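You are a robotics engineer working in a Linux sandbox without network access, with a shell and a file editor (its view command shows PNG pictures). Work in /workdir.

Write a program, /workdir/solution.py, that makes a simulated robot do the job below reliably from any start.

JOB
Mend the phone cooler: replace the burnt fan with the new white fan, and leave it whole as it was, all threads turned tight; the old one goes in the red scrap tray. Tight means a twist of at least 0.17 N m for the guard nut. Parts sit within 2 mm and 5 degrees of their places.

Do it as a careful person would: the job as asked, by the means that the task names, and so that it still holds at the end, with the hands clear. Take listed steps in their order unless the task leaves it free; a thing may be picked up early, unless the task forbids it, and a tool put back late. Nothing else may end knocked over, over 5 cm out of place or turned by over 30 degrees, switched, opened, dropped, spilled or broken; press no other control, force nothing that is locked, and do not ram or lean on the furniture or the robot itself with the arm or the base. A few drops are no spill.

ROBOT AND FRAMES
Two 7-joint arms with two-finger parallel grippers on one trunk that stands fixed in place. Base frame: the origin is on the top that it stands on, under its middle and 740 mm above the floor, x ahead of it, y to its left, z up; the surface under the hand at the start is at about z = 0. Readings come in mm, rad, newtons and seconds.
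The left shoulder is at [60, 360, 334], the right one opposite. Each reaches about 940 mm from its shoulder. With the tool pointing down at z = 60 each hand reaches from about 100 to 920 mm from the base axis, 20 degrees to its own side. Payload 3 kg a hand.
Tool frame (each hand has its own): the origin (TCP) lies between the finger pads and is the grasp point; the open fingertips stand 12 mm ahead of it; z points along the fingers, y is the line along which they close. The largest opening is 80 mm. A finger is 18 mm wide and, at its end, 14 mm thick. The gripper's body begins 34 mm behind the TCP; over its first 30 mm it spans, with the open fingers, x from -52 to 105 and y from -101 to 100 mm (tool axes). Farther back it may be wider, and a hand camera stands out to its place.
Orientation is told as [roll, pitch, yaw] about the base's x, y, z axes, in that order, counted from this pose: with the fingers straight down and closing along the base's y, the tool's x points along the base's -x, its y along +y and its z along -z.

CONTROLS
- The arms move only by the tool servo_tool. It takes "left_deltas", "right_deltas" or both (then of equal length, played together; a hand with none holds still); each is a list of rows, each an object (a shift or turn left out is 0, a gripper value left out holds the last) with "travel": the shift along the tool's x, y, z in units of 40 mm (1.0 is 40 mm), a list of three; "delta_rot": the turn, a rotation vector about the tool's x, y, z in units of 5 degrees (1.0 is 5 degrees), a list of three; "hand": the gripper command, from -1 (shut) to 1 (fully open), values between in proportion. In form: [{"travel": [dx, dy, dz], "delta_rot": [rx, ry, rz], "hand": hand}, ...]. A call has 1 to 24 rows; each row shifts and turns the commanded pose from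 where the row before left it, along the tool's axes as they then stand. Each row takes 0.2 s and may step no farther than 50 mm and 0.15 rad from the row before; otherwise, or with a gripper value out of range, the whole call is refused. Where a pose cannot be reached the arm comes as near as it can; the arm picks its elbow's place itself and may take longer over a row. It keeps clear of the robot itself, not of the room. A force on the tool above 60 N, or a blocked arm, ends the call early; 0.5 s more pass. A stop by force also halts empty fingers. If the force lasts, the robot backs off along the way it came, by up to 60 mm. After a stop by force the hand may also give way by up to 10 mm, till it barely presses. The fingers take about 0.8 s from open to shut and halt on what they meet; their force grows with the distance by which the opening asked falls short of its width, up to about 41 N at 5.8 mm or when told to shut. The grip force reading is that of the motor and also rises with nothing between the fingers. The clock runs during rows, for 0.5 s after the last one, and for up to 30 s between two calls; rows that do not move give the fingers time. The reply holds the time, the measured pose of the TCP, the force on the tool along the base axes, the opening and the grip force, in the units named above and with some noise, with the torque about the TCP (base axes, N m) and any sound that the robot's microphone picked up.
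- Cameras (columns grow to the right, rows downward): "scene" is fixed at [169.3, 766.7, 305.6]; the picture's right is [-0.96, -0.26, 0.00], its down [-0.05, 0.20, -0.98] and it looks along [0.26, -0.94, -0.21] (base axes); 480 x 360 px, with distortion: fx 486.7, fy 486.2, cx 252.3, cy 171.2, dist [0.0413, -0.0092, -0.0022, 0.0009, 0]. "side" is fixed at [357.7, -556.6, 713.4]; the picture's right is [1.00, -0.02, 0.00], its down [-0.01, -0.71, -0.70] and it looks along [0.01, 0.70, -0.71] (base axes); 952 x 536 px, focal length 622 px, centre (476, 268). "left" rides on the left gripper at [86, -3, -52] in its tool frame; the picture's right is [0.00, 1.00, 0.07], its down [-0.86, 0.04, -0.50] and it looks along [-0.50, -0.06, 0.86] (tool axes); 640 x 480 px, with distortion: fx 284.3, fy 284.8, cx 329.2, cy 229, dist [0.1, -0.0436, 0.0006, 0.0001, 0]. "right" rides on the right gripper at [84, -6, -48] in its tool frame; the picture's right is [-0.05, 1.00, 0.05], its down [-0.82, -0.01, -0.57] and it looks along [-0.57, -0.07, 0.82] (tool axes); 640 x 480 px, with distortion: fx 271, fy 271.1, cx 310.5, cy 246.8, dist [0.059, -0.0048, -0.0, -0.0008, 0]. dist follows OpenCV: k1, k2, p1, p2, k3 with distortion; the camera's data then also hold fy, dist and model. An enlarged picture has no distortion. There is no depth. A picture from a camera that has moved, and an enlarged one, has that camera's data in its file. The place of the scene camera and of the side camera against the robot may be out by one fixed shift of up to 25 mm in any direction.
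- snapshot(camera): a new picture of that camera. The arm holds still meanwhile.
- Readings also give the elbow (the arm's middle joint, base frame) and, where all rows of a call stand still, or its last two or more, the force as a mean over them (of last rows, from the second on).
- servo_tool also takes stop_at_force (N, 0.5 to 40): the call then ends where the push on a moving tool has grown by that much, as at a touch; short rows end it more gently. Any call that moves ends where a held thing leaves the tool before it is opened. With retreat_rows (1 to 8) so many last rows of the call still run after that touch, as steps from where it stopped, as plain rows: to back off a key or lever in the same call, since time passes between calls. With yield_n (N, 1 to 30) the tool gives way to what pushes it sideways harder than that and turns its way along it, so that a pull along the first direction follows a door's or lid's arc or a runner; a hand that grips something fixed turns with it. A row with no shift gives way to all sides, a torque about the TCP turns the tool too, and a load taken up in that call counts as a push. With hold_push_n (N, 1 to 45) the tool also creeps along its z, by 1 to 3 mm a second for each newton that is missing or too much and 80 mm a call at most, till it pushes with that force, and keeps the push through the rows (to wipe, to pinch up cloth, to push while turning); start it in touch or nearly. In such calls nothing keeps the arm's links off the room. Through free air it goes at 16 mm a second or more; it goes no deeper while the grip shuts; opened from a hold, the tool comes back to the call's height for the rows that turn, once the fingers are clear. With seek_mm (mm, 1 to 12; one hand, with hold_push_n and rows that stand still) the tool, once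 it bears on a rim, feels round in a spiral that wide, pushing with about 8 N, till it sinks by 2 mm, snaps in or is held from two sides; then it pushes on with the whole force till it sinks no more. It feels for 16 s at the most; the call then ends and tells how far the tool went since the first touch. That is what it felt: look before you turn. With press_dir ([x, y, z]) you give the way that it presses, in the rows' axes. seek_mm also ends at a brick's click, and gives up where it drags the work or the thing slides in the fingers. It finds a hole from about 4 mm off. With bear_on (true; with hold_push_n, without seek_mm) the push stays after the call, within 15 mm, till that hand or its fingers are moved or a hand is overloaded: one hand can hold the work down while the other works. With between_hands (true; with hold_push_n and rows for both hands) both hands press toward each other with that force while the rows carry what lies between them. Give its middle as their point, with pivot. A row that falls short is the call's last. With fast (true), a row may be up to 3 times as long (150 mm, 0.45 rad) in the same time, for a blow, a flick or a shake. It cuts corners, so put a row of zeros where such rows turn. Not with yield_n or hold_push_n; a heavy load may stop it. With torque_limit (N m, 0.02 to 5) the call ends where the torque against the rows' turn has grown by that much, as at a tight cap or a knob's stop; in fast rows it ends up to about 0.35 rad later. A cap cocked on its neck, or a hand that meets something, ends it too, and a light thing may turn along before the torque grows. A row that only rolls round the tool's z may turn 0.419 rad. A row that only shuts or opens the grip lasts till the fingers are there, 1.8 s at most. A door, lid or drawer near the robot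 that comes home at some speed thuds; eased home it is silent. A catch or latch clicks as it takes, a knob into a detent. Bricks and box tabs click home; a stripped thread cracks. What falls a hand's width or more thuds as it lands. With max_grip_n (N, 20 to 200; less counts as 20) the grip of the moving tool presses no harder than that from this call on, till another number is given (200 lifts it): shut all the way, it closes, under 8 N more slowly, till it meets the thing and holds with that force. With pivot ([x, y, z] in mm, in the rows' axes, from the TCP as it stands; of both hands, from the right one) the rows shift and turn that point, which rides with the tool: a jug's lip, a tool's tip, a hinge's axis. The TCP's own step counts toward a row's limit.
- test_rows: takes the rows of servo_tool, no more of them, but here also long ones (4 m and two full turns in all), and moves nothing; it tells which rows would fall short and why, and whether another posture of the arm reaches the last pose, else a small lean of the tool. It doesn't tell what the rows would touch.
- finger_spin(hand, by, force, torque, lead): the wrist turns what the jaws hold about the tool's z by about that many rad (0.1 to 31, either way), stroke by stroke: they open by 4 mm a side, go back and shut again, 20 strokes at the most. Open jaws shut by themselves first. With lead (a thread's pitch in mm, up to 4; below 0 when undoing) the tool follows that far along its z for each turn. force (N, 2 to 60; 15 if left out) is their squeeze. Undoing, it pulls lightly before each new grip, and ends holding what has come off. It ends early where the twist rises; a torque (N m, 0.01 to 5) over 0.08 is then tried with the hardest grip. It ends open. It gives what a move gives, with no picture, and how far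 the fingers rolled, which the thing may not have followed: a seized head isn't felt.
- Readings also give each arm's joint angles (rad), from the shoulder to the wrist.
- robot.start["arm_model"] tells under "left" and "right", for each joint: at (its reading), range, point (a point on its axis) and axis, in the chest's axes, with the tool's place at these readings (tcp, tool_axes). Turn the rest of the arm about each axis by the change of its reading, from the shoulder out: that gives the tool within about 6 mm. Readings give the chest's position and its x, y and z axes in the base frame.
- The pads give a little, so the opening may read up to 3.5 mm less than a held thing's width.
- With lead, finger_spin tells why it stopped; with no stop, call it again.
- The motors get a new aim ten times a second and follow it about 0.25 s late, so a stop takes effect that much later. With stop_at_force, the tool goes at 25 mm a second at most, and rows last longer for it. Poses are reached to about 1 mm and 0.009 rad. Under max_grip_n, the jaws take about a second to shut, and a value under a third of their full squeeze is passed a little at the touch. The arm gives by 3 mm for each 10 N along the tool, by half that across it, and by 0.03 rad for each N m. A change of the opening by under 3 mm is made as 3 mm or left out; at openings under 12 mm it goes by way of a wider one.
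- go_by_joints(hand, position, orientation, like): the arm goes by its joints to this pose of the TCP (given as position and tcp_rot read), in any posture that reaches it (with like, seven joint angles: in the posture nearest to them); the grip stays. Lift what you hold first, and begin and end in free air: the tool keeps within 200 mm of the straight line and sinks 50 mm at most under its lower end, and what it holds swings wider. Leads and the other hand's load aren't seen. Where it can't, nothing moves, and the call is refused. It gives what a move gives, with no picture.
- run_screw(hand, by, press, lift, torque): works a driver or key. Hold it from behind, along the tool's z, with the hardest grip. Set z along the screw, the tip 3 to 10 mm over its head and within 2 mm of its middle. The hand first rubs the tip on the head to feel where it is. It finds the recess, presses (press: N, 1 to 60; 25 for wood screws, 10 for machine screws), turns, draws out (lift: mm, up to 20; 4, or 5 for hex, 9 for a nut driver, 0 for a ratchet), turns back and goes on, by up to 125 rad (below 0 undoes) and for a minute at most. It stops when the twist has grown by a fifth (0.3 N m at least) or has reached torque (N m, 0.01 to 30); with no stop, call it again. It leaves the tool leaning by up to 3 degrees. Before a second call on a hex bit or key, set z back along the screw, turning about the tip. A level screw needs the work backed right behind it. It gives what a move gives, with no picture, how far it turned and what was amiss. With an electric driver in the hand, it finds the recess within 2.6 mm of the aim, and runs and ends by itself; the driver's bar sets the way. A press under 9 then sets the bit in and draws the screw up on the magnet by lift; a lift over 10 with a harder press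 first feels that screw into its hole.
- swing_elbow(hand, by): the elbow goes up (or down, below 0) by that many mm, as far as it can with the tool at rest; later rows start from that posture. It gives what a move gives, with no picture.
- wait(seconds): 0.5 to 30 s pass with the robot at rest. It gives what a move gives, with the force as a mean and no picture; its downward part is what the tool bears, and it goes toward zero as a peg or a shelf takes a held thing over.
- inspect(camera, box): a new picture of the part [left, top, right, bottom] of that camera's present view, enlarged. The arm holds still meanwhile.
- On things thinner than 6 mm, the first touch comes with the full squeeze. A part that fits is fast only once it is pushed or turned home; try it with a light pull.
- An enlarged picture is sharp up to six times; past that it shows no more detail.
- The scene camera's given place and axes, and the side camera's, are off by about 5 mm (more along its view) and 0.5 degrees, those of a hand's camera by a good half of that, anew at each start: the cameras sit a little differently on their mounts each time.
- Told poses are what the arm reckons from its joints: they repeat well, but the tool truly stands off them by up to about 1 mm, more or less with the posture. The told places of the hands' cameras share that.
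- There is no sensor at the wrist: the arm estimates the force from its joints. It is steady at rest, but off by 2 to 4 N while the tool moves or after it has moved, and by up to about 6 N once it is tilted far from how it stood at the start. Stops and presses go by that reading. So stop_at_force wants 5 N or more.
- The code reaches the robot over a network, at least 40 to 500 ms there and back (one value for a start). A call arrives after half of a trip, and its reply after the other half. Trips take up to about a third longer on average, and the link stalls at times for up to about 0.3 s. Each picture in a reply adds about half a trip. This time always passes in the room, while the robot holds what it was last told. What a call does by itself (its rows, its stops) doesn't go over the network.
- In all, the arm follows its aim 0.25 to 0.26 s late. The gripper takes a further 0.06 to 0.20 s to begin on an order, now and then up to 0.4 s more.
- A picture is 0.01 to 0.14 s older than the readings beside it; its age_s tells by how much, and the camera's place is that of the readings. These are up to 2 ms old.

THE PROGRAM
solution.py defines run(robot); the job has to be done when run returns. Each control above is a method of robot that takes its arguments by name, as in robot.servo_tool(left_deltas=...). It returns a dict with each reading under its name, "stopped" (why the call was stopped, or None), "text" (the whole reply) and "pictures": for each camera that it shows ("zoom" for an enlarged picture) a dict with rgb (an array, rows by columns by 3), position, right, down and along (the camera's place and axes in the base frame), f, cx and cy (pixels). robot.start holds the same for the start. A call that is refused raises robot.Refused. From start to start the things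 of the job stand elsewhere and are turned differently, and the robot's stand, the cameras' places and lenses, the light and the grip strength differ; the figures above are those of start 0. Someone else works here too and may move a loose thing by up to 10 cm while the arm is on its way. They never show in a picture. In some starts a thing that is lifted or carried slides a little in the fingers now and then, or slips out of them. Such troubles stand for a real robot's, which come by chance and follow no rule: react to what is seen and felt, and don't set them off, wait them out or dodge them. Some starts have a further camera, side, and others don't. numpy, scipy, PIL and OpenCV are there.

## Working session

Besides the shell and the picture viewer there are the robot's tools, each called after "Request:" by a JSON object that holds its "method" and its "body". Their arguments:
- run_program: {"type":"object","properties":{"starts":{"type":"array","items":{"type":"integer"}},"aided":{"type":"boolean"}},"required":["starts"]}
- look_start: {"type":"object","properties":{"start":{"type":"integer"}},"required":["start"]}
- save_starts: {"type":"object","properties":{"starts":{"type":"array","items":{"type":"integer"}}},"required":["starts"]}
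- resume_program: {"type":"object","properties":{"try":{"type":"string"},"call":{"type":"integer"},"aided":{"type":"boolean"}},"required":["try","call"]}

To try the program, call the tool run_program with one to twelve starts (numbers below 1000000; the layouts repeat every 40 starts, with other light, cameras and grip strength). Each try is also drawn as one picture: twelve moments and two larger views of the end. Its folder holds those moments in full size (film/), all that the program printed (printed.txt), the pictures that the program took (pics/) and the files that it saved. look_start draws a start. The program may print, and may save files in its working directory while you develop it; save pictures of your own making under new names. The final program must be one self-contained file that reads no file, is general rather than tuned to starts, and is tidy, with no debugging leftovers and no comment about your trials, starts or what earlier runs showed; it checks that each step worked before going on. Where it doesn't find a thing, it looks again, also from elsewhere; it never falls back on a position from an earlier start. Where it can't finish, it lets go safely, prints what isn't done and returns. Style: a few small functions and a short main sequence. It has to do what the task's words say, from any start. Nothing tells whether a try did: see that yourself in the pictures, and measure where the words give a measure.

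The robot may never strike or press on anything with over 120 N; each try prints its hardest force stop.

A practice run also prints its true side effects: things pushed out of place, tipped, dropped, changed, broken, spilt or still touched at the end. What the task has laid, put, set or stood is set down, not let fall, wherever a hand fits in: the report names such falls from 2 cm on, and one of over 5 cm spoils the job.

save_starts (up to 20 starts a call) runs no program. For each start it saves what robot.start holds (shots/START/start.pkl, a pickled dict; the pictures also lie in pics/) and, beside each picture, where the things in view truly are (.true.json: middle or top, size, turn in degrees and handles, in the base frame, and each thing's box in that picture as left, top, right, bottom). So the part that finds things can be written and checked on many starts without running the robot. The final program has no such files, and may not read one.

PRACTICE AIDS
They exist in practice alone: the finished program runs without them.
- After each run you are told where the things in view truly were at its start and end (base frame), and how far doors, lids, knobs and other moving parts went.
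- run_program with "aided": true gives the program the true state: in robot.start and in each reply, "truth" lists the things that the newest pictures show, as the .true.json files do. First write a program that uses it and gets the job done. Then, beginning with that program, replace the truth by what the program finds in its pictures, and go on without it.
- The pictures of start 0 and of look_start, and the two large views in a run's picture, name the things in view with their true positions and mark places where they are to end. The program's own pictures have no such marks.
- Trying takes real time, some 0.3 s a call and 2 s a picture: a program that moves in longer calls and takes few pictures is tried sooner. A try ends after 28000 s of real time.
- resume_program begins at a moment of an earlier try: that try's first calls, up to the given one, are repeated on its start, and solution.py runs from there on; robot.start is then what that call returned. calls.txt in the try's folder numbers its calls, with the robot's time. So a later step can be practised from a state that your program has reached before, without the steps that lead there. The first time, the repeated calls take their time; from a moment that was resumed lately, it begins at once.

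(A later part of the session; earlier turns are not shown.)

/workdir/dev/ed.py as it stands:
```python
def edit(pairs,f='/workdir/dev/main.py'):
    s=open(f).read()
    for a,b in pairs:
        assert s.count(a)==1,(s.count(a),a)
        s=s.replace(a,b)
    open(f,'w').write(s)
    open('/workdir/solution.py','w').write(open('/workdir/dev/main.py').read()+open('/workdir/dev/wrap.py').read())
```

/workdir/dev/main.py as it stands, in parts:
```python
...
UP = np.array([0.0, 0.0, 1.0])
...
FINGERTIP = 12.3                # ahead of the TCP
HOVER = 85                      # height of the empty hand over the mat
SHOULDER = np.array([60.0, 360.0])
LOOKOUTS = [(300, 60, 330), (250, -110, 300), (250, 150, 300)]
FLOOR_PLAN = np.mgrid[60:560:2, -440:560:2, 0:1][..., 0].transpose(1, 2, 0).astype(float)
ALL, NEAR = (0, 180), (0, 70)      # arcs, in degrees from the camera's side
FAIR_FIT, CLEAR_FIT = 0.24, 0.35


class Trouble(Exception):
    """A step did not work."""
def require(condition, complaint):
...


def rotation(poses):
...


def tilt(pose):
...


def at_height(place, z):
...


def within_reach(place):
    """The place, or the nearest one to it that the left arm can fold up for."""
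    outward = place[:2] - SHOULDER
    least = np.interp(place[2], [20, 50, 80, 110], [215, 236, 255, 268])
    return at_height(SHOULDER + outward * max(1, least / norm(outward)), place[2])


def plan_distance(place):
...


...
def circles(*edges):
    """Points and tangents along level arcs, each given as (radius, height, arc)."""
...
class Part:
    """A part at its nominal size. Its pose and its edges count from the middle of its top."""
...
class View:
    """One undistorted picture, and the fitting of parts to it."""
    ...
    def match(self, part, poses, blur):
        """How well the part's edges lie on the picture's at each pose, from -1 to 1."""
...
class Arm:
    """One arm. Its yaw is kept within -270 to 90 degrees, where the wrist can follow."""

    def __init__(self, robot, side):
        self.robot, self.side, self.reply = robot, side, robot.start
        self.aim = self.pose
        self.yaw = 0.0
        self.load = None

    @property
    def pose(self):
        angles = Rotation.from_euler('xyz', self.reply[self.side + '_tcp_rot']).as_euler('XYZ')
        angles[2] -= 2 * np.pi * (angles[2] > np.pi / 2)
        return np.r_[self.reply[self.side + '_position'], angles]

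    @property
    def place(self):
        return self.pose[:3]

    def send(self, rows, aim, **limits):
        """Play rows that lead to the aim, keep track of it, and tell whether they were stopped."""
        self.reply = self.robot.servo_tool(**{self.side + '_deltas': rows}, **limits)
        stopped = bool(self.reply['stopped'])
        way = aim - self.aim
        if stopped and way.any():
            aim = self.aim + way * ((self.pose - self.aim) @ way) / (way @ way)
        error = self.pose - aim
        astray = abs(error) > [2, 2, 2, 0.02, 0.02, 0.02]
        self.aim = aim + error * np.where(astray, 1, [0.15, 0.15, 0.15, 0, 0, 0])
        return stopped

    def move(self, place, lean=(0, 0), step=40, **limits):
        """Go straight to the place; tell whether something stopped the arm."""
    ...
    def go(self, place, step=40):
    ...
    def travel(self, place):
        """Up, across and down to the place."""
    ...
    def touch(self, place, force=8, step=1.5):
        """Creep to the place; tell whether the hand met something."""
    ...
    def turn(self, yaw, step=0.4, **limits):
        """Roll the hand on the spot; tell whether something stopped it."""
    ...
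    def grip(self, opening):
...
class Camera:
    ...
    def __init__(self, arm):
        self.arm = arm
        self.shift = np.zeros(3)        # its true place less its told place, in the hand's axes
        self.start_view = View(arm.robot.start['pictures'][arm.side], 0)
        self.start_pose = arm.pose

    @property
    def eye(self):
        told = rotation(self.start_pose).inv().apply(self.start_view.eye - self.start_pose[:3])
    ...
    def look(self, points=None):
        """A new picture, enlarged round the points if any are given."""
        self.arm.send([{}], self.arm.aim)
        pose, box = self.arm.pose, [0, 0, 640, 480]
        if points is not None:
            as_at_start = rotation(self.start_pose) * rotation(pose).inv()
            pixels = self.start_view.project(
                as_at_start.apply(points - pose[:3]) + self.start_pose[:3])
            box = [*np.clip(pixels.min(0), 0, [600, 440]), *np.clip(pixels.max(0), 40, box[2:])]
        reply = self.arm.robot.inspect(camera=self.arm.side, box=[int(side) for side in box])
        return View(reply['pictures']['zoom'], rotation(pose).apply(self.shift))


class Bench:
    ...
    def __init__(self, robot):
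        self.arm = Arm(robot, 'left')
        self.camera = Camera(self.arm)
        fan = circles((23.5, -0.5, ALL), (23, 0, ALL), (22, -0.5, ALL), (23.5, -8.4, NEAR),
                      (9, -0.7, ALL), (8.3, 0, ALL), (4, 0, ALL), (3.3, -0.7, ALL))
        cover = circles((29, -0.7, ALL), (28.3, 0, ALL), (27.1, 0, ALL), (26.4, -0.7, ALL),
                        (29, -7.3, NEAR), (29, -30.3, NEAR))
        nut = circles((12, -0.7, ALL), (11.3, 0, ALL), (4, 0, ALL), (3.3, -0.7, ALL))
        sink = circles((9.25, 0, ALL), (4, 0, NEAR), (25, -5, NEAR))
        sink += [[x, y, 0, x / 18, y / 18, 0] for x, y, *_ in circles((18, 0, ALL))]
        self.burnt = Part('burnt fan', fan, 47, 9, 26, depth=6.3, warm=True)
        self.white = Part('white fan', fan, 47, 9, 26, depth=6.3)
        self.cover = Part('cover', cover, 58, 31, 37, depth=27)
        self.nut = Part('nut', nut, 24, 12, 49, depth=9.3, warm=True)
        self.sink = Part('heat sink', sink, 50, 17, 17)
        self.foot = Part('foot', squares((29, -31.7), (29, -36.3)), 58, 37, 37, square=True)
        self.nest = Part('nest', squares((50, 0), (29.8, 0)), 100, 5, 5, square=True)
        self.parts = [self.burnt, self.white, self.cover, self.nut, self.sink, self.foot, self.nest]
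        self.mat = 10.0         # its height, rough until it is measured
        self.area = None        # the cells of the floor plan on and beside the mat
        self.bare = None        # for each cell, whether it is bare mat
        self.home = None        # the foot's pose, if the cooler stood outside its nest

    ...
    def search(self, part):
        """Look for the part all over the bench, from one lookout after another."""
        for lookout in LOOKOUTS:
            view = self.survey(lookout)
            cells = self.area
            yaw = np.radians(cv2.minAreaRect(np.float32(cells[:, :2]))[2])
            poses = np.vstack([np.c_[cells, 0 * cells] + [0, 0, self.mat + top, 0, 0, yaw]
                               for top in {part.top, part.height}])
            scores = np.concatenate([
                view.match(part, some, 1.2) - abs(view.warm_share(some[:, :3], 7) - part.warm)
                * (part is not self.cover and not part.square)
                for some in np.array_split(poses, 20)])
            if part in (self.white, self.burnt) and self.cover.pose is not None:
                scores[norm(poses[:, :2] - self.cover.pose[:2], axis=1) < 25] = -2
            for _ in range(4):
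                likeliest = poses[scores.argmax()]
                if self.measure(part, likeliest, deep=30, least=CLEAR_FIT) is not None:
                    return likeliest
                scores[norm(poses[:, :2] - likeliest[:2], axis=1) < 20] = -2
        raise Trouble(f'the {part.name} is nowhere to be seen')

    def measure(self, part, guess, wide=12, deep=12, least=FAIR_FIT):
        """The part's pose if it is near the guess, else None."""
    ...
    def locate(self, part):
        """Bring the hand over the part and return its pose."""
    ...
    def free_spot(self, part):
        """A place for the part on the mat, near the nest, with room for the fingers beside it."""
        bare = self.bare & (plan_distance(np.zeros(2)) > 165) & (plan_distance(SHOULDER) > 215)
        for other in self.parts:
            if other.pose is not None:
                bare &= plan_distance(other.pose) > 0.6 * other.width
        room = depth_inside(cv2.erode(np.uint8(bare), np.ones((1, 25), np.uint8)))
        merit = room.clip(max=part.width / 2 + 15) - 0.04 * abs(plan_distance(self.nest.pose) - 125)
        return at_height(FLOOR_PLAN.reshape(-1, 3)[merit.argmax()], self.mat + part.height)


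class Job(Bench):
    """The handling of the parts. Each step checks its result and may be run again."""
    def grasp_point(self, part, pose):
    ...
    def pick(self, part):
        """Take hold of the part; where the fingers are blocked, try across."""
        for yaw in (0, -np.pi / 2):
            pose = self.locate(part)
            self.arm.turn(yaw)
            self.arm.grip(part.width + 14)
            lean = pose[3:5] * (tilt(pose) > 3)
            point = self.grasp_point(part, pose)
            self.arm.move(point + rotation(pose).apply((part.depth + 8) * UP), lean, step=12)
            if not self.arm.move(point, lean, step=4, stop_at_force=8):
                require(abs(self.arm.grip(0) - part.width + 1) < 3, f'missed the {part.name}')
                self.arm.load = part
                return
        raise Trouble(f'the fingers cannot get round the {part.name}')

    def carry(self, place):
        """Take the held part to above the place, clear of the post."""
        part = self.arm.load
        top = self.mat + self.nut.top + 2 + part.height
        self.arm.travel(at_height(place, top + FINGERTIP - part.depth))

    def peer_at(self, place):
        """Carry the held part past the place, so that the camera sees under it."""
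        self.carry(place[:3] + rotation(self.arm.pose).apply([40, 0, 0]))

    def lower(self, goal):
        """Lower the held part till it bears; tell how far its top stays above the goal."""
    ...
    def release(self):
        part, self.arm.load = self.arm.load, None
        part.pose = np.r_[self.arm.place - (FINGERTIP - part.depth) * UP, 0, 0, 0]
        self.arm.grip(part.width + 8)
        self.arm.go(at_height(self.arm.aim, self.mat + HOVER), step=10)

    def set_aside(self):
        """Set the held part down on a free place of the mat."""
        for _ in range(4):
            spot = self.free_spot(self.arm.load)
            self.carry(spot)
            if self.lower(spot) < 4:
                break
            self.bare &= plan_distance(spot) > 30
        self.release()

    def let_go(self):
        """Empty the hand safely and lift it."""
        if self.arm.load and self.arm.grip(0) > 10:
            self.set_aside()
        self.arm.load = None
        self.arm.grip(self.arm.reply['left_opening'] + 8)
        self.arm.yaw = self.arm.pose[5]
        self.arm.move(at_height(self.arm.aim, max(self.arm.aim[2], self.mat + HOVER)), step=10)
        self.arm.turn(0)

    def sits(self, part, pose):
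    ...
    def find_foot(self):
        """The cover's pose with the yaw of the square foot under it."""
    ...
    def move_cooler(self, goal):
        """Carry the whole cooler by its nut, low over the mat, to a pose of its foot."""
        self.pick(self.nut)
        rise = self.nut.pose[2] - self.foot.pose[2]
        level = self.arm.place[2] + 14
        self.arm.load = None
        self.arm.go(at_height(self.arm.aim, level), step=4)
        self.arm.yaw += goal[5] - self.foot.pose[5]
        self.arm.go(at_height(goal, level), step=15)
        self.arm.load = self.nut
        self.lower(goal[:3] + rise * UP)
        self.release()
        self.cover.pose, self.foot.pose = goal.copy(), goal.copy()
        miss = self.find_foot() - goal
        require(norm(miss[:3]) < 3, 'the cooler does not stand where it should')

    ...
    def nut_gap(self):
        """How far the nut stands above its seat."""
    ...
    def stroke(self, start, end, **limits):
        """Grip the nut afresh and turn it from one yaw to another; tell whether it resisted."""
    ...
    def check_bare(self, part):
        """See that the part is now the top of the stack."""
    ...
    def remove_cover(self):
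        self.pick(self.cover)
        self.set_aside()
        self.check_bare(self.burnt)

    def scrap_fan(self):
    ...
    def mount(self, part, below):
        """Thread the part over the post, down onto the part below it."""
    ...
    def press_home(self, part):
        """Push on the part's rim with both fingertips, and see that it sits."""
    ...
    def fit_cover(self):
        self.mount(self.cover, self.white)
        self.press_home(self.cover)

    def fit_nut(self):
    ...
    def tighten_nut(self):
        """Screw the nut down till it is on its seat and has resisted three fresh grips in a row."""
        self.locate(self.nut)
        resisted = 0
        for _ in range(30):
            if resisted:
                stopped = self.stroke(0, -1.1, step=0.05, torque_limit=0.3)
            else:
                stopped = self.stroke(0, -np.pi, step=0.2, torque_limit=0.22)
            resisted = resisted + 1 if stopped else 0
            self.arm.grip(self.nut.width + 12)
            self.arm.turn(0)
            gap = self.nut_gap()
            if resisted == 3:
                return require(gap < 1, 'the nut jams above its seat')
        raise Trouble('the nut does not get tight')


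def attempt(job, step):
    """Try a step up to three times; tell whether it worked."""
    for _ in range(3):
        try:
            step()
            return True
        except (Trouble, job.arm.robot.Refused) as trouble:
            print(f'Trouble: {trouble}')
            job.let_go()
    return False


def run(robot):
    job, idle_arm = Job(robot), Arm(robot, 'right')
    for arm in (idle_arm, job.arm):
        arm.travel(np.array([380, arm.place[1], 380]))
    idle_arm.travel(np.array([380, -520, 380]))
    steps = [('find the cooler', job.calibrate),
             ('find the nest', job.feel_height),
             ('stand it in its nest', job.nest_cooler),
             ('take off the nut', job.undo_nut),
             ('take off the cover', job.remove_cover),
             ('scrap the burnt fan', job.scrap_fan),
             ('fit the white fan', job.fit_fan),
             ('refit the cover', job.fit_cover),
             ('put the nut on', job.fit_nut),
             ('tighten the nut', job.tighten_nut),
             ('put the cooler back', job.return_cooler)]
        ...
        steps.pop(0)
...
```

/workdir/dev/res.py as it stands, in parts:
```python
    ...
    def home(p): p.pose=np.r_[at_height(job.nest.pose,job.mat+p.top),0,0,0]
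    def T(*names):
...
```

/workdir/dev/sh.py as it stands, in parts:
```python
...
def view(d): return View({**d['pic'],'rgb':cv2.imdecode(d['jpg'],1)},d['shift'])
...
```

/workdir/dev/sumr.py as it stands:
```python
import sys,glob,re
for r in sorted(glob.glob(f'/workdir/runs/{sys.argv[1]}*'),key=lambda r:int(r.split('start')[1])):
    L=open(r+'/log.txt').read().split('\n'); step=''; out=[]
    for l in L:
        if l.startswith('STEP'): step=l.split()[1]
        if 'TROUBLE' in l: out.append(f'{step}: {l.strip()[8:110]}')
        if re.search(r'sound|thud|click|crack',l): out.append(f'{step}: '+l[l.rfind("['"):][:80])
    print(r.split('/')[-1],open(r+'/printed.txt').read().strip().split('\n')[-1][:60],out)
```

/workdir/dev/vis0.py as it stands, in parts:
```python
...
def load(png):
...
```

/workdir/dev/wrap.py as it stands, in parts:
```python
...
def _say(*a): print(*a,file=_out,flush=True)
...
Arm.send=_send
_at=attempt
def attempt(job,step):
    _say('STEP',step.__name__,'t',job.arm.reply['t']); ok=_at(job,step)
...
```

```bash
cd /workdir && cat > dev/e7.py <<'E'
from ed import edit
edit([
("SHOULDER = np.array([60.0, 360.0])\n","LEFT_SHOULDER, RIGHT_SHOULDER = np.array([[60.0, 360.0], [60.0, -360.0]])\n"),
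('''    """The place, or the nearest one to it that the left arm can fold up for."""
    outward = place[:2] - SHOULDER
    least = np.interp(place[2], [20, 50, 80, 110], [215, 236, 255, 268])
    return at_height(SHOULDER + outward * max(1, least / norm(outward)), place[2])
''','''    """The nearest place to this one that keeps the left hand clear of both shoulders."""
    spot = place[:2]
    for shoulder, radii in ((LEFT_SHOULDER, [215, 236, 255, 268]),
                            (RIGHT_SHOULDER, [175, 185, 205, 215])):
        least = np.interp(place[2], [20, 50, 80, 110], radii)
        spot = shoulder + (spot - shoulder) * max(1, least / norm(spot - shoulder))
    return at_height(spot, place[2])
'''),
('''        bare = self.bare & (plan_distance(np.zeros(2)) > 165) & (plan_distance(SHOULDER) > 215)
''','''        bare = self.bare & (plan_distance(np.zeros(2)) > 165)
        bare &= (plan_distance(LEFT_SHOULDER) > 215) & (plan_distance(RIGHT_SHOULDER) > 215)
'''),
('''        self.start_pose = arm.pose

''','''        self.start_pose = arm.pose
        self.view = None                # the newest picture

'''),
('''        return View(reply['pictures']['zoom'], rotation(pose).apply(self.shift))
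''','''        self.view = View(reply['pictures']['zoom'], rotation(pose).apply(self.shift))
        return self.view
'''),
('''        self.load = None

    @property
    def pose''','''        self.load = None        # the part that it holds
        self.hold = None        # the TCP less the top of that part

    @property
    def pose'''),
('''    def send(self, rows''','''    @property
    def torque(self):
        return self.reply[self.side + '_ft_torque'][2]

    def send(self, rows'''),
('''        cover = circles((29, -0.7, ALL), (28.3, 0, ALL), (27.1, 0, ALL), (26.4, -0.7, ALL),
                        (29, -7.3, NEAR), (29, -30.3, NEAR))
''','''        rim, hem = circles((29, -0.7, ALL), (28.3, 0, ALL)), circles((29, -30.3, NEAR))
        guard = rim + circles((27.1, 0, ALL), (26.4, -0.7, ALL), (29, -7.3, NEAR))
        shroud = rim + circles((21, 0, ALL), (20.3, -1.3, ALL), (29, -2.7, NEAR), (29, -22.3, NEAR))
'''),
('''        self.cover = Part('cover', cover, 58, 31, 37, depth=27)
''','''        self.guard = Part('guard', guard, 58, 8, 37, depth=5.8)
        self.shroud = Part('shroud', shroud, 58, 23, 29, depth=14)
        self.cover = Part('cover', guard + hem, 58, 31, 37, depth=17)
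        self.hem = Part('lower edge of the cover', hem, 58, 31, 37)
'''),
('''        self.parts = [self.burnt, self.white, self.cover, self.nut, self.sink, self.foot, self.nest]
''','''        self.parts = [part for part in vars(self).values() if isinstance(part, Part)]
        self.lids = [self.cover]        # what goes over the fan, from the bottom up
'''),
('''            if part in (self.white, self.burnt) and self.cover.pose is not None:
                scores[norm(poses[:, :2] - self.cover.pose[:2], axis=1) < 25] = -2
''','''            for lid in self.lids:
                if lid.pose is not None and part not in (lid, self.nut, self.nest):
                    scores[norm(poses[:, :2] - lid.pose[:2], axis=1) < 25] = -2
'''),
('''            pose = self.locate(part)
            self.arm.turn(yaw)
''','''            pose = self.locate(part)
            if part is self.cover and pose[2] < self.mat + self.shroud.height:
                self.part_cover()
            self.arm.turn(yaw)
'''),
('''                self.arm.load = part
                return
        raise Trouble(f'the fingers cannot get round the {part.name}')
''','''                self.arm.load, self.arm.hold = part, (FINGERTIP - part.depth) * UP
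                return
        raise Trouble(f'the fingers cannot get round the {part.name}')

    def part_cover(self):
        """From now on, handle shroud and guard one by one."""
        self.lids = [self.shroud, self.guard]
        self.guard.pose, self.cover.pose = self.cover.pose, None
        self.shroud.pose = self.guard.pose[:3] - self.guard.height * UP
        self.arm.load = self.arm.load and self.guard
        raise Trouble('the guard has come off the shroud')
'''),
('''        part = self.arm.load
        top = self.mat + self.nut.top + 2 + part.height
        self.arm.travel(at_height(place, top + FINGERTIP - part.depth))
''','''        lowest = max(self.arm.hold[2] + self.arm.load.height, FINGERTIP)
        self.arm.travel(at_height(place, self.mat + self.nut.top + 2 + lowest))
'''),
('''        part = self.arm.load
        guess = self.arm.place - (FINGERTIP - part.depth) * UP
        held = self.measure(part, guess, wide=8, deep=8)
        offset = self.arm.place - (guess if held is None else held[:3])
        self.arm.go(at_height(goal + offset, self.arm.aim[2]))
        self.arm.touch(goal + offset - 6 * UP, step=2)
        return (self.arm.place - offset - goal)[2]
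''','''        arm = self.arm
        held = self.measure(arm.load, arm.place - arm.hold, wide=8, deep=8)
        if held is not None:
            arm.hold = arm.place - held[:3]
            if arm.load is self.cover and self.camera.view.match(self.hem, held[None], 2) < 0.3:
                self.part_cover()
        arm.go(at_height(goal + arm.hold, arm.aim[2]))
        arm.touch(goal + arm.hold - 6 * UP, step=2)
        return (arm.place - arm.hold - goal)[2]
'''),
('''        part.pose = np.r_[self.arm.place - (FINGERTIP - part.depth) * UP, 0, 0, 0]
        self.arm.grip(part.width + 8)
''','''        part.pose = np.r_[self.arm.place - self.arm.hold, 0, 0, 0]
        self.arm.grip(part.width + 12)
'''),
("            if self.lower(spot) < 4:\n","            if self.lower(spot) < 4 or self.arm.place[2] < self.mat + FINGERTIP + 3:\n"),
("self.arm.reply['left_opening'] + 8)","self.arm.reply['left_opening'] + 12)"),
('''                self.arm.load = self.nut
                return self.set_aside()
''','''                self.arm.load, self.arm.hold = self.nut, (FINGERTIP - self.nut.depth) * UP
                return self.set_aside()
'''),
('''        self.pick(self.cover)
        self.set_aside()
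        self.check_bare(self.burnt)
''','''        for lid in self.lids[::-1]:
            if norm((self.locate(lid) - self.nest.pose)[:2]) < 70:
                self.pick(lid)
                self.set_aside()
        self.check_bare(self.burnt)
'''),
('''        self.mount(self.cover, self.white)
        self.press_home(self.cover)
''','''        for lid, below in zip(self.lids, (self.white, self.shroud)):
            self.mount(lid, below)
            self.press_home(lid)
            require(lid is not self.shroud or norm((lid.pose - below.pose)[:2]) < 1.5,
                    'the shroud is off centre')
        self.cover.pose = self.lids[-1].pose
'''),
('''        """Screw the nut down till it is on its seat and has resisted three fresh grips in a row."""
        self.locate(self.nut)
        resisted = 0
        for _ in range(30):
            if resisted:
                stopped = self.stroke(0, -1.1, step=0.05, torque_limit=0.3)
            else:
                stopped = self.stroke(0, -np.pi, step=0.2, torque_limit=0.22)
            resisted = resisted + 1 if stopped else 0
            self.arm.grip(self.nut.width + 12)
            self.arm.turn(0)
            gap = self.nut_gap()
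            if resisted == 3:
                return require(gap < 1, 'the nut jams above its seat')
        raise Trouble('the nut does not get tight')
''','''        """Screw the nut down till it twice bears a firm twist, or the fingers only slip on it."""
        self.locate(self.nut)
        twists, turned_near_seat = [0], 0
        for _ in range(40):
            self.stroke(0, -2.9, step=0.18, torque_limit=FIRM_TWIST)
            self.arm.turn(self.arm.aim[5] - 0.2, step=0.11)
            angle, loaded = -self.arm.yaw, self.arm.torque
            self.arm.grip(self.nut.width + 12)
            # The reading has an offset after each move; only its drop on letting go is the twist.
            twists.append(loaded - self.arm.torque)
            self.arm.turn(0)
            near_seat = self.nut_gap() < 1.2
            turned_near_seat += angle * near_seat
            if min(twists[-2:]) > FIRM_TWIST:
                return require(near_seat, 'the nut jams above its seat')
            if turned_near_seat > 5 * np.pi and sorted(twists[-5:])[-2] > TIGHT_TWIST:
                return
        raise Trouble('the nut does not get tight')

    def make_room(self):
        """Raise both hands and put the idle one to the side."""
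        idle_arm = Arm(self.arm.robot, 'right')
        for arm in (idle_arm, self.arm):
            arm.travel(np.array([380, arm.place[1], 380]))
        idle_arm.travel(np.array([380, -520, 380]))

    def withdraw(self):
        self.let_go()
        self.arm.go(at_height(self.arm.aim, 220))
'''),
("FAIR_FIT, CLEAR_FIT = 0.24, 0.35\n","FAIR_FIT, CLEAR_FIT = 0.24, 0.35\nTIGHT_TWIST, FIRM_TWIST = 0.17, 0.42        # N m\n"),
('''        self.robot, self.side, self.reply = robot, side, robot.start
''','''        self.robot, self.side, self.reply = robot, side, reply
'''),
("def __init__(self, robot, side):","def __init__(self, robot, side, reply):"),
("Arm(robot, 'left')","Arm(robot, 'left', robot.start)"),
("Arm(self.arm.robot, 'right')","Arm(self.arm.robot, 'right', self.arm.reply)"),
('''    """Try a step up to three times; tell whether it worked."""
    for _ in range(3):
        try:
            step()
            return True
        except (Trouble, job.arm.robot.Refused) as trouble:
            print(f'Trouble: {trouble}')
            job.let_go()
''','''    """Try a step up to five times; tell whether it worked."""
    for failures in range(5):
        try:
            if failures:
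                job.let_go()
            step()
            return True
        except (Trouble, job.arm.robot.Refused) as trouble:
            print(f'Trouble: {trouble}')
'''),
('''    job, idle_arm = Job(robot), Arm(robot, 'right')
    for arm in (idle_arm, job.arm):
        arm.travel(np.array([380, arm.place[1], 380]))
    idle_arm.travel(np.array([380, -520, 380]))
    steps = [('find the cooler', job.calibrate),''','''    job = Job(robot)
    steps = [('make room', job.make_room),
             ('find the cooler', job.calibrate),'''),
('''    job.let_go()
    job.arm.move(job.arm.place + 120 * UP)
''','''    attempt(job, job.withdraw)
'''),
])
edit([("_at=attempt\n","""_gr=Arm.grip
def _grip(self,o):
    t=self.torque; was=self.reply['left_opening']; r=_gr(self,o)
    if 20<was<28 and o>30 and self.yaw<-.1: _say(f'    TWIST {t-self.torque:.2f} yaw {np.degrees(self.yaw):.0f} true', _S['T'].get('guard nut',{}).get('yaw'))
    return r
Arm.grip=_grip
_at=attempt
""")],f='/workdir/dev/wrap.py')
E
python dev/e7.py; python -m pyflakes dev/main.py 2>&1 | head; python - <<'E'
import json,glob,collections
c=collections.Counter()
for f in glob.glob('/workdir/shots/*/pics/*.true.json'):
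    j=json.load(open(f)); j=j['things'] if isinstance(j,dict) else j
    for t in j:
        if t['name']=='white fan': c[t.get('tilt')]+=1
print(c)
E
```

```text
python3.13: No module named pyflakes
Counter({0: 240})
```

Request:
{"method": "run_program", "body": {"starts": [2,16], "aided": true}}

```text
start 2: the program ran to its end; ended at 646 s after 548 calls; force stops 0; side effects: none; picture: runs/034_start2/film.png
truly, at the start (base frame, mm): heat sink middle [369.0, 161.0, 22.0], turned -85.0 degrees; white fan middle [290.0, -269.0, 12.0], turned 126.0 degrees; fan shroud middle [369.0, 161.0, 26.0], turned -85.0 degrees; fan guard middle [369.0, 161.0, 42.0], turned -85.0 degrees; guard nut middle [369.0, 161.0, 54.0], turned -25.0 degrees; burnt fan middle [369.0, 161.0, 30.0], turned -85.0 degrees; red scrap tray top [419.0, 258.0, 11.0], turned 70.0 degrees; phone cooler leaflet middle [605.0, 37.0, 127.0], turned -91.0 degrees; repair pallet middle [319.0, 2.0, 4.0], turned -97.0 degrees; blue t-shirt middle [367.0, 603.0, 38.0], its own corners (two of the hem, then the upper outer ends) [[274.0, 607.0, -2.0], [380.0, 620.0, -4.0], [273.0, 489.0, 7.0], [307.0, 670.0, -4.0]], the middle of its top edge [472.0, 559.0, -1.0], 12% lying open; cooler foot middle [369.0, 161.0, 31.0], turned -85.0 degrees; red scrap tray middle [419.0, 258.0, 20.0], turned 70.0 degrees
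truly, at the end (base frame, mm): heat sink middle [370.0, 161.0, 22.0], turned -81.0 degrees; white fan middle [370.0, 161.0, 30.0], turned 140.0 degrees; fan shroud middle [369.0, 160.0, 26.0], turned -84.0 degrees; fan guard middle [370.0, 161.0, 42.0], turned -82.0 degrees; guard nut middle [370.0, 160.0, 52.0], turned -67.0 degrees; burnt fan middle [418.0, 255.0, 16.0], turned -96.0 degrees; red scrap tray top [419.0, 258.0, 11.0], turned 70.0 degrees; cooler foot middle [370.0, 160.0, 31.0], turned -80.0 degrees; red scrap tray middle [419.0, 258.0, 20.0], turned 70.0 degrees; repair pallet middle [319.0, 2.0, 4.0], turned -97.0 degrees; phone cooler leaflet middle [605.0, 37.0, 127.0], turned -91.0 degrees; parts bin middle [561.0, -452.0, 58.0], turned -93.0 degrees; parts bin middle [538.0, -649.0, 58.0], turned -97.0 degrees
The cooler is mended.

start 16: the program ran to its end; ended at 603 s after 468 calls; force stops 0; side effects: cooler foot was pushed out of place; picture: runs/034_start16/film.png
truly, at the start (base frame, mm): heat sink middle [292.0, -22.0, 22.0], turned -93.0 degrees; white fan middle [272.0, -213.0, 13.0], turned 163.0 degrees; fan shroud middle [292.0, -22.0, 26.0], turned -93.0 degrees; fan guard middle [292.0, -22.0, 41.0], turned -93.0 degrees; guard nut middle [292.0, -22.0, 52.0], turned -93.0 degrees; burnt fan middle [292.0, -22.0, 30.0], turned -93.0 degrees; red scrap tray top [307.0, 174.0, 12.0], turned -8.0 degrees; phone cooler leaflet middle [529.0, -29.0, 128.0], turned -89.0 degrees; parts bin middle [516.0, -480.0, 59.0], turned -90.0 degrees; red scrap tray middle [307.0, 174.0, 22.0], turned -8.0 degrees; cooler foot middle [292.0, -22.0, 31.0], turned -93.0 degrees
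truly, at the end (base frame, mm): heat sink middle [193.0, -4.0, 22.0], turned -95.0 degrees; white fan middle [193.0, -4.0, 30.0], turned 162.0 degrees; fan shroud middle [192.0, -4.0, 26.0], turned -92.0 degrees; fan guard middle [192.0, -5.0, 42.0], turned -92.0 degrees; guard nut middle [192.0, -4.0, 58.0], turned -94.0 degrees; burnt fan middle [308.0, 175.0, 17.0], turned -91.0 degrees; red scrap tray top [307.0, 174.0, 12.0], turned -8.0 degrees; cooler foot middle [192.0, -4.0, 31.0], turned -94.0 degrees; repair pallet middle [262.0, -21.0, 4.0], turned -93.0 degrees; red scrap tray middle [307.0, 174.0, 22.0], turned -8.0 degrees; phone cooler leaflet middle [529.0, -29.0, 128.0], turned -89.0 degrees; parts bin middle [516.0, -480.0, 59.0], turned -90.0 degrees; parts bin middle [522.0, -656.0, 59.0], turned -93.0 degrees
Trouble: the nut is not square on the post
Trouble: the cooler has moved
Trouble: the cover does not sit right
Trouble: the cooler has moved
Trouble: the cooler has moved
Not done: put the nut on, tighten the nut, put the cooler back
```

```bash
cd /workdir && cat >> dev/sumr.py <<'E'
    print('    twists',' '.join(f'{l.split()[1]}@{l.split()[3][1:]}' for l in L if 'TWIST' in l)[-150:])
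E
python dev/sumr.py 034
```

```text
034_start2 The cooler is mended. []
    twists @178 -0.02@178 0.01@178 -0.01@178 0.02@178 -0.01@178 0.02@178 -0.05@178 0.00@178 0.02@178 -0.02@178 -0.01@178 0.14@178 0.45@52 0.34@18 0.43@16 0.59@14
034_start16 Not done: put the nut on, tighten the nut, put the cooler ba ['fit_nut: the nut is not square on the post', 'fit_nut: the cooler has moved', 'fit_nut: the cover does not sit right', 'fit_nut: the cooler has moved', 'fit_nut: the cooler has moved']
    twists 
```

```bash
cd /workdir && ./lg 034_start16 "STEP fit_fan" 12 140; ./lg 034_start16 "STEP fit_nut" 22 140
```

```text
STEP fit_fan t 288.9
 [44] heat sink [290.8 -21.8 24.9] [0. 0. 0.] sc 0.38 rel [ -0.7 0.4 -67.5] err [-0.2 0.2 -0.1] tt0
 [46] white fan [ 271.8 -212.4 16.2] [-0. -0. 0.] sc 0.61 rel [ -28.6 -272.4 -313. ] err [-0.2 0.6 -0.8] tt0
 [47] white fan [ 271.7 -213.2 17.1] [ 0.2 -0.1 0. ] sc 0.61 rel [ 4.2 -13.4 -75.8] err [-0.3 -0.2 0.1] tt0
 [48] white fan [ 272. -213.1 16.9] [ 0.1 -0.3 0. ] sc 0.60 rel [ 0.4 0.1 -75.7] err [-0. -0.1 -0.1] tt0
 t318.2 [ 272.1 -213.2 22.4] yaw -0 off [ 0.2 -0. -0.3] op 45.5 
 [49] heat sink [291. -22. 24.9] [0. 0. 0.] sc 0.43 rel [-40.8 0. -49. ] err [-0. 0. -0.1] tt0
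 [50] white fan [292.3 -21.7 68.5] [ 0.1 -0.2 0. ] sc 0.43 rel [ 0.4 -0.1 -6. ] err [ 0.3 0.3 -0.5] tt0
 t331.0 [290.8 -22.5 58.9] yaw -0 off [-0.1 -0.5 24.9] op 45.5 F8 row 10 FORCE 
 [51] white fan [291.1 -22.3 34. ] [-0. -0.3 0. ] sc 0.41 rel [ 0.3 -0.1 -58.3] err [0.1 0.7 0. ] tt0
 t341.5 [291.4 -22.4 46.6] yaw -0 off [ 0.3 -0.1 12.3] op 33.5 F22 row 14 FORCE 
 [52] white fan [291. -22.6 34.2] [0. 0. 0.] sc 0.42 rel [ 0.2 -0.5 -58. ] err [-0. 0.4 0.2] tt0
STEP fit_nut t 382.4
 [58] nut [ 319.7 -143.6 20.4] [-0.1 -0.3 0. ] sc 0.60 rel [ 0.3 0.9 -72.2] err [-0.3 0.4 0.4] tt0
 t393.1 [ 319.7 -144.2 23.1] yaw -0 off [ 0. -0.5 -0.1] op 23.1 
 [59] cover [291.7 -22.3 45.2] [0.1 0.2 0. ] sc 0.58 rel [-39.9 0.1 -28.7] err [-0.3 -0.3 -0.8] tt0
 [60] nut [291.7 -22.2 71. ] [0.3 0. 0. ] sc 0.56 rel [-0.1 -0.2 -2.9] err [-0.3 -0.2 -0. ] tt0
 t404.3 [291.9 -21.9 66.7] yaw -0 off [ 0. 0.2 12.5] op 23.1 F8 row 6 FORCE 
 [61] nut [291.4 -21.9 63.7] [ 0.1 -0.1 0. ] sc 0.64 rel [ -0.3 -0.1 -27.9] err [-0.6 0.1 -0.3] tt0
 [62] cover [292.4 -21.8 47.5] [-3.5 2. 0. ] sc 0.48 rel [ 0.7 0. -44.1] err [ 0.4 0.2 -3.5] tt4
 TROUBLE the nut is not square on the post
 [63] nut [291.6 -21.6 63.8] [ 0.3 -0.1 0. ] sc 0.63 rel [ 0. 0.2 -28.6] err [-0.4 0.4 -0.2] tt0
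 t420.4 [291.9 -21.5 66.5] yaw -0 off [ 0.2 0.1 -0.1] op 23.1 
 [64] cover [285.5 -28.2 49.7] [-11.9 0.8 0. ] sc 0.09 rel [-47.6 -6. -24.7] err [-48.5 -6.2 -9.3] tt4
 TROUBLE the cooler has moved
 t425.2 [333.1 -22.2 74.3] yaw -0 off [ 0.4 -0.3 -0.1] op 23.1 
 [65] nut [212.2 73.2 71.5] [0.3 0. 0. ] sc 0.57 rel [-0.3 -0.4 -3.2] err [-0.8 0.2 -0.5] tt0
 t431.9 [211.8 74.3 66.6] yaw -0 off [-0.5 -0.1 39.7] op 23.1 F8 row 6 FORCE 
 [66] nut [ 253.4 -140.2 71.6] [0.3 0.1 0. ] sc 0.57 rel [-0.3 -0.2 -3.1] err [-0.6 -0.2 -0.4] tt0
 t440.4 [ 254.2 -140. 66.5] yaw -0 off [-0. -0.2 39.6] op 23.1 F8 row 7 FORCE 
 [67] nut [191.9 -3.5 71.5] [0.1 0.1 0. ] sc 0.57 rel [-0.1 0. -3. ] err [-0.1 0.5 -0.5] tt0
 t448.2 [192.2 -4.4 66.9] yaw -0 off [ 0.1 -0.4 40.1] op 23.1 F8 row 6 FORCE 
 [68] nut [ 332.9 -211.9 70.7] [0.3 0.2 0. ] sc 0.58 rel [-0.6 -0.3 -3.1] err [-0.1 0.1 -0.3] tt0
 t457.0 [ 333.7 -212.1 66.8] yaw -0 off [-0.9 -0.4 40. ] op 23.1 F8 row 7 FORCE 
```

```bash
cd /workdir && ./lg 034_start16 "STEP remove_cover" 7 260; ./lg 034_start16 "STEP fit_cover" 11 260;  python dev/sh.py 3 520 034_start16:57,62,63; python - <<'E'
import pickle
D=pickle.load(open('/workdir/runs/034_start16/data.pkl','rb'))
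for i in (10,57,60,61,62,63,64,65):
    print(i,[(n[-6:],D[i]['T'][n]['centre'],D[i]['T'][n]['tilt']) for n in('fan guard','fan shroud','guard nut','cooler foot')])
E
```

```text
STEP remove_cover t 218.0
 [35] cover [291.3 -22.2 45.4] [0.1 0.2 0. ] sc 0.60 rel [ -0.5 0.8 -47.7] err [-0.7 -0.2 -0.6] tt0
 [36] cover [291.3 -22.2 45.4] [0.1 0.2 0. ] sc 0.59 rel [ -0.5 0.8 -47.7] err [-0.7 -0.2 -0.6] tt0
 t230.4 [290.6 -22.2 41. ] yaw -0 off [-0.6 0. 0.4] op 58.2 
 [37] cover [ 196.5 -104. 89.6] [0.2 0.1 0. ] sc 0.53 rel [0.8 0.2 4.2] err [ 0.5 -0. -0.4] tt0
 t244.0 [ 195.3 -104. 34.9] yaw -0 off [0.1 0.2 6.1] op 58.2 F8 row 4 FORCE 
 [38] burnt fan [291.5 -22. 33.6] [ 0.2 -0. 0. ] sc 0.48 rel [ 0. 0.4 -58.7] err [ 0.5 0. -0.4] tt0
STEP fit_cover t 343.6
 [53] cover [ 196. -104.3 39.1] [0.1 0.1 0. ] sc 0.59 rel [ -0.8 -0.4 -53.1] err [-0. -0.3 -0.9] tt0
 t354.9 [ 195.5 -104. 33.9] yaw -0 off [-0.4 0.2 -0.2] op 58.2 
 [54] white fan [291.2 -23. 33.8] [-0.1 -0. 0. ] sc 0.44 rel [-39.5 -0.3 -52.6] err [ 0.2 0. -0.2] tt0
 [55] cover [292.5 -22.7 91. ] [0.2 0. 0. ] sc 0.57 rel [ 0.6 -0.3 5.3] err [-0.5 0.3 -0. ] tt0
 t369.9 [291.1 -22.3 47.2] yaw -0 off [ 0.3 -0. 7.5] op 58.2 F8 row 22 FORCE 
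 [56] cover [291.7 -22.4 45.4] [0.2 0.1 0. ] sc 0.60 rel [ 0.5 -0.6 -46.7] err [-0.3 0.6 -0.6] tt0
 t380.4 [291.5 -23.4 57.6] yaw -0 off [-0.2 -1. 11.9] op 45.2 F22 row 14 FORCE 
 [57] cover [291.6 -22.2 45.4] [0.1 0.1 0. ] sc 0.60 rel [ 0. 0.2 -46.7] err [-0.4 -0.2 -0.6] tt0
 -> True mat 7.6 u 1.014 shift [-1.6 0.4 6.4] {'sinkh': ([291, -23, 22.0], -93, 0), 'shroudf': ([292, -22, 26.0], -92, 0), 'guardf': ([292, -22, 42.0], -92, 0), 'footc': ([291, -23, 31.0], -93, 0)}
STEP fit_nut t 382.4
10 [(' guard', [292.0, -23.0, 41.0], 0), ('shroud', [292.0, -23.0, 26.0], 0), ('rd nut', [292.0, -23.0, 52.0], 0), ('r foot', [292.0, -23.0, 31.0], 0)]
57 [(' guard', [292.0, -22.0, 42.0], 0), ('shroud', [292.0, -22.0, 26.0], 0), ('rd nut', [320.0, -144.0, 14.0], 0), ('r foot', [291.0, -23.0, 31.0], 0)]
60 [(' guard', [292.0, -22.0, 42.0], 0), ('shroud', [292.0, -22.0, 26.0], 0), ('rd nut', [292.0, -22.0, 65.0], 0), ('r foot', [291.0, -23.0, 31.0], 0)]
61 [(' guard', [292.0, -22.0, 44.0], 4), ('shroud', [293.0, -20.0, 28.0], 4), ('rd nut', [292.0, -22.0, 58.0], 0), ('r foot', [292.0, -22.0, 31.0], 0)]
62 [(' guard', [292.0, -22.0, 44.0], 4), ('shroud', [293.0, -20.0, 28.0], 4), ('rd nut', [292.0, -22.0, 58.0], 0), ('r foot', [292.0, -22.0, 31.0], 0)]
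63 [(' guard', [292.0, -22.0, 44.0], 4), ('shroud', [293.0, -20.0, 28.0], 4), ('rd nut', [292.0, -22.0, 58.0], 0), ('r foot', [292.0, -22.0, 31.0], 0)]
64 [(' guard', [334.0, -22.0, 52.0], 4), ('shroud', [334.0, -20.0, 36.0], 4), ('rd nut', [333.0, -22.0, 65.0], 0), ('r foot', [333.0, -22.0, 39.0], 0)]
65 [(' guard', [213.0, 73.0, 52.0], 4), ('shroud', [214.0, 76.0, 36.0], 4), ('rd nut', [213.0, 73.0, 66.0], 0), ('r foot', [213.0, 73.0, 39.0], 0)]
```

View /workdir/v/m.png

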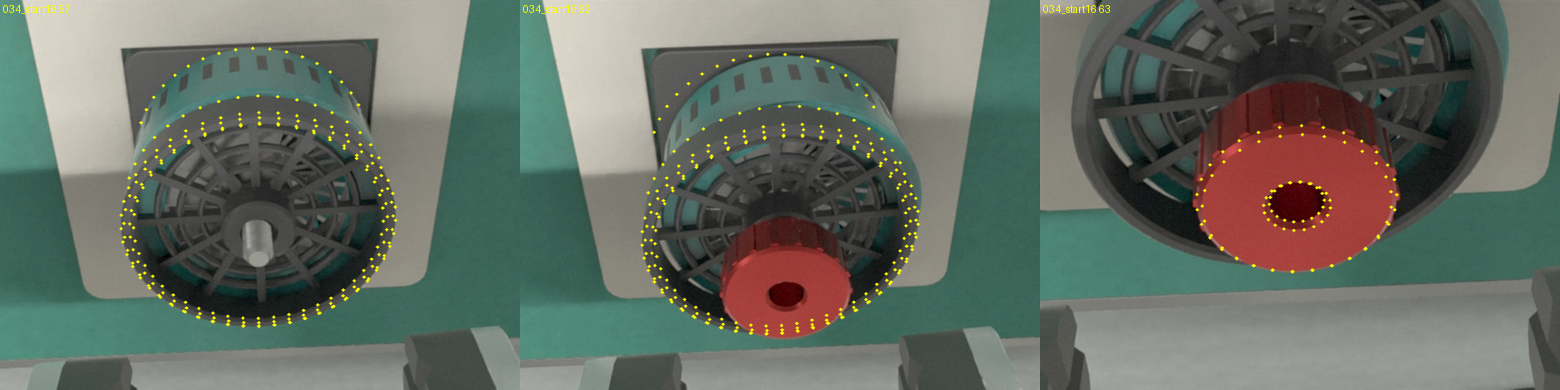

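```bash
cd /workdir && grep -E " (40[4-9]|41[01])\.[0-9] s" runs/034_start16/calls.txt | tr '\n' ';'; python dev/res.py 034_start16 <<'E'
N=('fan guard','fan shroud','cooler foot','guard nut')
T(*N); a.grip(job.nut.width+12); T(*N); a.go(at_height(a.aim,job.mat+HOVER),step=10); T(*N)
home(job.cover)
for yaw in (0,-np.pi/2):
    pose=job.locate(job.cover); a.turn(yaw); a.grip(job.cover.width+14)
    a.touch(pose[:3]+(FINGERTIP-job.cover.depth)*UP,step=4); a.grip(0); T(*N); a.touch(a.aim[:3]-8*UP); T(*N)
    a.grip(job.cover.width+14); T(*N)
job.press_home(job.cover); T(*N)
E
```

```text
305 404.3 s servo_tool;306 405.6 s servo_tool;307 406.9 s servo_tool;308 407.9 s servo_tool;309 408.1 s inspect;310 409.3 s servo_tool;311 409.6 s inspect;312 411.1 s servo_tool;
```

Request:
{"method": "resume_program", "body": {"try": "034_start16", "call": 305, "aided": true}}

```text
start 16: the program ran to its end; ended at 451 s after 50 calls; force stops 0; side effects: none; picture: runs/035_start16/film.png
truly, at the start (base frame, mm): heat sink middle [292.0, -22.0, 22.0], turned -93.0 degrees; white fan middle [272.0, -213.0, 13.0], turned 163.0 degrees; fan shroud middle [292.0, -22.0, 26.0], turned -93.0 degrees; fan guard middle [292.0, -22.0, 41.0], turned -93.0 degrees; guard nut middle [292.0, -22.0, 52.0], turned -93.0 degrees; burnt fan middle [292.0, -22.0, 30.0], turned -93.0 degrees; red scrap tray top [307.0, 174.0, 12.0], turned -8.0 degrees; phone cooler leaflet middle [529.0, -29.0, 128.0], turned -89.0 degrees; parts bin middle [516.0, -480.0, 59.0], turned -90.0 degrees; red scrap tray middle [307.0, 174.0, 22.0], turned -8.0 degrees; cooler foot middle [292.0, -22.0, 31.0], turned -93.0 degrees
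truly, at the end (base frame, mm): heat sink middle [293.0, -22.0, 22.0], turned -95.0 degrees; white fan middle [293.0, -22.0, 30.0], turned 162.0 degrees; fan shroud middle [292.0, -22.0, 26.0], turned -91.0 degrees; fan guard middle [292.0, -22.0, 42.0], turned -93.0 degrees; guard nut middle [292.0, -22.0, 58.0], turned -94.0 degrees; burnt fan middle [308.0, 175.0, 17.0], turned -91.0 degrees; red scrap tray top [307.0, 174.0, 12.0], turned -8.0 degrees; cooler foot middle [292.0, -22.0, 31.0], turned -94.0 degrees; repair pallet middle [262.0, -21.0, 4.0], turned -93.0 degrees; red scrap tray middle [307.0, 174.0, 22.0], turned -8.0 degrees; phone cooler leaflet middle [529.0, -29.0, 128.0], turned -89.0 degrees; parts bin middle [516.0, -480.0, 59.0], turned -90.0 degrees; parts bin middle [522.0, -656.0, 59.0], turned -93.0 degrees
```

```bash
cd /workdir && R=$(ls runs | tail -1); ./lg $R . 70 190 | sed "s/'[a-z]* \([a-z]*\)'/\1/g"
```

```text
 TRUE {guard: ([292, -22, 44.0], -91, 4), shroud: ([293, -20, 28.0], -91, 4), foot: ([292, -22, 31.0], -94, 0), nut: ([292, -22, 58.0], -94, 0)}
 TRUE {guard: ([292, -22, 44.0], -91, 4), shroud: ([293, -20, 28.0], -91, 4), foot: ([292, -22, 31.0], -94, 0), nut: ([292, -22, 58.0], -94, 0)}
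 TRUE {guard: ([292, -22, 44.0], -91, 4), shroud: ([293, -20, 28.0], -91, 4), foot: ([292, -22, 31.0], -94, 0), nut: ([292, -22, 58.0], -94, 0)}
 [1] cover [292.4 -21.7 47.5] [-3.5 2. 0. ] sc 0.48 rel [ 0.2 -0. -45.1] err [ 0.4 0.3 -3.5] tt4
 t419.0 [292. -21.9 43. ] yaw -0 off [-0.3 -0.1 0.4] op 58.2 
 TRUE {guard: ([292, -22, 42.0], -93, 0), shroud: ([292, -22, 26.0], -91, 0), foot: ([292, -22, 31.0], -94, 0), nut: ([292, -22, 58.0], -94, 0)}
 t421.1 [292. -22. 43.] yaw -0 off [-0.3 -0.2 8.3] op 58.2 F8 row 4 FORCE 
 TRUE {guard: ([292, -22, 42.0], -93, 0), shroud: ([292, -22, 26.0], -91, 0), foot: ([292, -22, 31.0], -94, 0), nut: ([292, -22, 58.0], -94, 0)}
 TRUE {guard: ([292, -22, 42.0], -93, 0), shroud: ([292, -22, 26.0], -91, 0), foot: ([292, -22, 31.0], -94, 0), nut: ([292, -22, 58.0], -94, 0)}
 [2] cover [291.9 -21.9 44.9] [ 0.2 -0.2 0. ] sc 0.51 rel [ -0.2 0.3 -47.7] err [-0.1 0.1 -1.1] tt0
 t434.1 [292. -21.5 38.8] yaw -90 off [ 0. 0.4 -1. ] op 59.0 
 TRUE {guard: ([292, -22, 42.0], -93, 0), shroud: ([292, -22, 26.0], -91, 0), foot: ([292, -22, 31.0], -94, 0), nut: ([292, -22, 58.0], -94, 0)}
 t436.3 [292.1 -21.5 38.8] yaw -90 off [0.1 0.3 7.1] op 59.0 F8 row 4 FORCE 
 TRUE {guard: ([292, -22, 42.0], -93, 0), shroud: ([292, -22, 26.0], -91, 0), foot: ([292, -22, 31.0], -94, 0), nut: ([292, -22, 58.0], -94, 0)}
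 TRUE {guard: ([292, -22, 42.0], -93, 0), shroud: ([292, -22, 26.0], -91, 0), foot: ([292, -22, 31.0], -94, 0), nut: ([292, -22, 58.0], -94, 0)}
 [3] cover [292.1 -22.1 45.3] [ 0.2 -0.2 0. ] sc 0.53 rel [ -0.1 -0.4 -47. ] err [ 0.1 -0.1 -0.7] tt0
 t447.6 [292.1 -22.4 57.6] yaw -90 off [-0. -0.3 12. ] op 45.0 F22 row 13 FORCE 
 [4] cover [291.8 -21.9 45.2] [ 0. -0.2 0. ] sc 0.52 rel [ 0.2 -0.3 -46.9] err [-0.2 0.1 -0.8] tt0
 TRUE {guard: ([292, -22, 42.0], -93, 0), shroud: ([292, -22, 26.0], -91, 0), foot: ([292, -22, 31.0], -94, 0), nut: ([292, -22, 58.0], -94, 0)}
```

```bash
cd /workdir && cat > dev/e8.py <<'E'
from ed import edit
edit([
('''    def stroke(self, start, end, **limits):
        """Grip the nut afresh and turn it from one yaw to another; tell whether it resisted."""
        self.arm.grip(self.nut.width + 12)
        self.arm.turn(start)
''','''    def grip_nut(self, yaw):
        """Take a fresh grip of the nut on the post."""
        self.arm.grip(self.nut.width + 12)
        self.arm.turn(yaw)
'''),
("        return self.arm.turn(end, **limits)\n",""),
("            self.stroke(-np.pi, 0)\n","            self.grip_nut(-np.pi)\n            self.arm.turn(0)\n"),
('''    def fit_nut(self):
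        self.mount(self.nut, self.cover)
        lie = self.locate(self.nut) - self.locate(self.cover)
        require(norm(lie[:2]) < 1.5 and tilt(lie) < 4, 'the nut is not square on the post')
''','''    def nut_on_post(self):
        lie = self.locate(self.nut) - self.nest.pose
        return norm(lie[:2]) < 3 and tilt(lie) < 4

    def fit_nut(self):
        if not self.nut_on_post():
            self.mount(self.nut, self.cover)
        require(self.nut_on_post(), 'the nut is not square on the post')

    def level_cover(self):
        """If the cover has been jolted askew, squeeze it upright from one side, then the other."""
        for yaw in (0, -np.pi / 2, 0):
            if self.sits(self.cover, self.locate(self.cover)):
                return
            self.arm.turn(yaw)
            self.arm.grip(self.cover.width + 14)
            self.arm.touch(self.grasp_point(self.cover, self.cover.pose), step=4)
            self.arm.grip(0)
            self.arm.grip(self.cover.width + 14)
        raise Trouble('the cover does not sit right')
'''),
('''        self.locate(self.nut)
        twists, turned_near_seat = [0], 0
        for _ in range(40):
            self.stroke(0, -2.9, step=0.18, torque_limit=FIRM_TWIST)
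            self.arm.turn(self.arm.aim[5] - 0.2, step=0.11)
            angle, loaded = -self.arm.yaw, self.arm.torque
            self.arm.grip(self.nut.width + 12)
            # The reading has an offset after each move; only its drop on letting go is the twist.
            twists.append(loaded - self.arm.torque)
            self.arm.turn(0)
            near_seat = self.nut_gap() < 1.2
            turned_near_seat += angle * near_seat
            if min(twists[-2:]) > FIRM_TWIST:
                return require(near_seat, 'the nut jams above its seat')
''','''        self.level_cover()
        gap, twists, turned_near_seat = self.nut_gap(), [0], 0
        for _ in range(40):
            self.grip_nut(0)
            if gap > 5.5:
                self.arm.touch(self.arm.aim[:3] - 6 * UP)
            angle, twist = self.screw_down()
            gap = self.nut_gap()
            twists.append(twist)
            turned_near_seat += angle * (gap < 1.2)
            if min(twists[-2:]) > FIRM_TWIST:
                return require(gap < 1.2, 'the nut jams above its seat')
'''),
('''    def tighten_nut(self):''','''    def screw_down(self):
        """Give the held nut up to half a turn and let go; return the angle and the last twist.

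        Each move leaves an offset in the torque reading, so the twist is its drop on letting go.
        """
        self.arm.turn(-2.9, step=0.18, torque_limit=FIRM_TWIST)
        self.arm.turn(self.arm.aim[5] - 0.2, step=0.11)
        angle, loaded = -self.arm.yaw, self.arm.torque
        self.arm.grip(self.nut.width + 12)
        twist = loaded - self.arm.torque
        self.arm.turn(0)
        return angle, twist

    def tighten_nut(self):'''),
('''        if self.home is None and (norm(miss[:2]) > 40 or abs(miss[5]) > np.radians(25)):
''','''        if self.home is None:
'''),
('''        if self.home is not None:
            self.find_foot()
''','''        away = self.find_foot() - self.home
        if norm(away[:2]) > 40 or abs(away[5]) > np.radians(25):
'''),
("# the foot's pose, if the cooler stood outside its nest","# the foot's pose at the start, over the mat"),
])
E
python dev/e8.py
```

```text
(no output)
```

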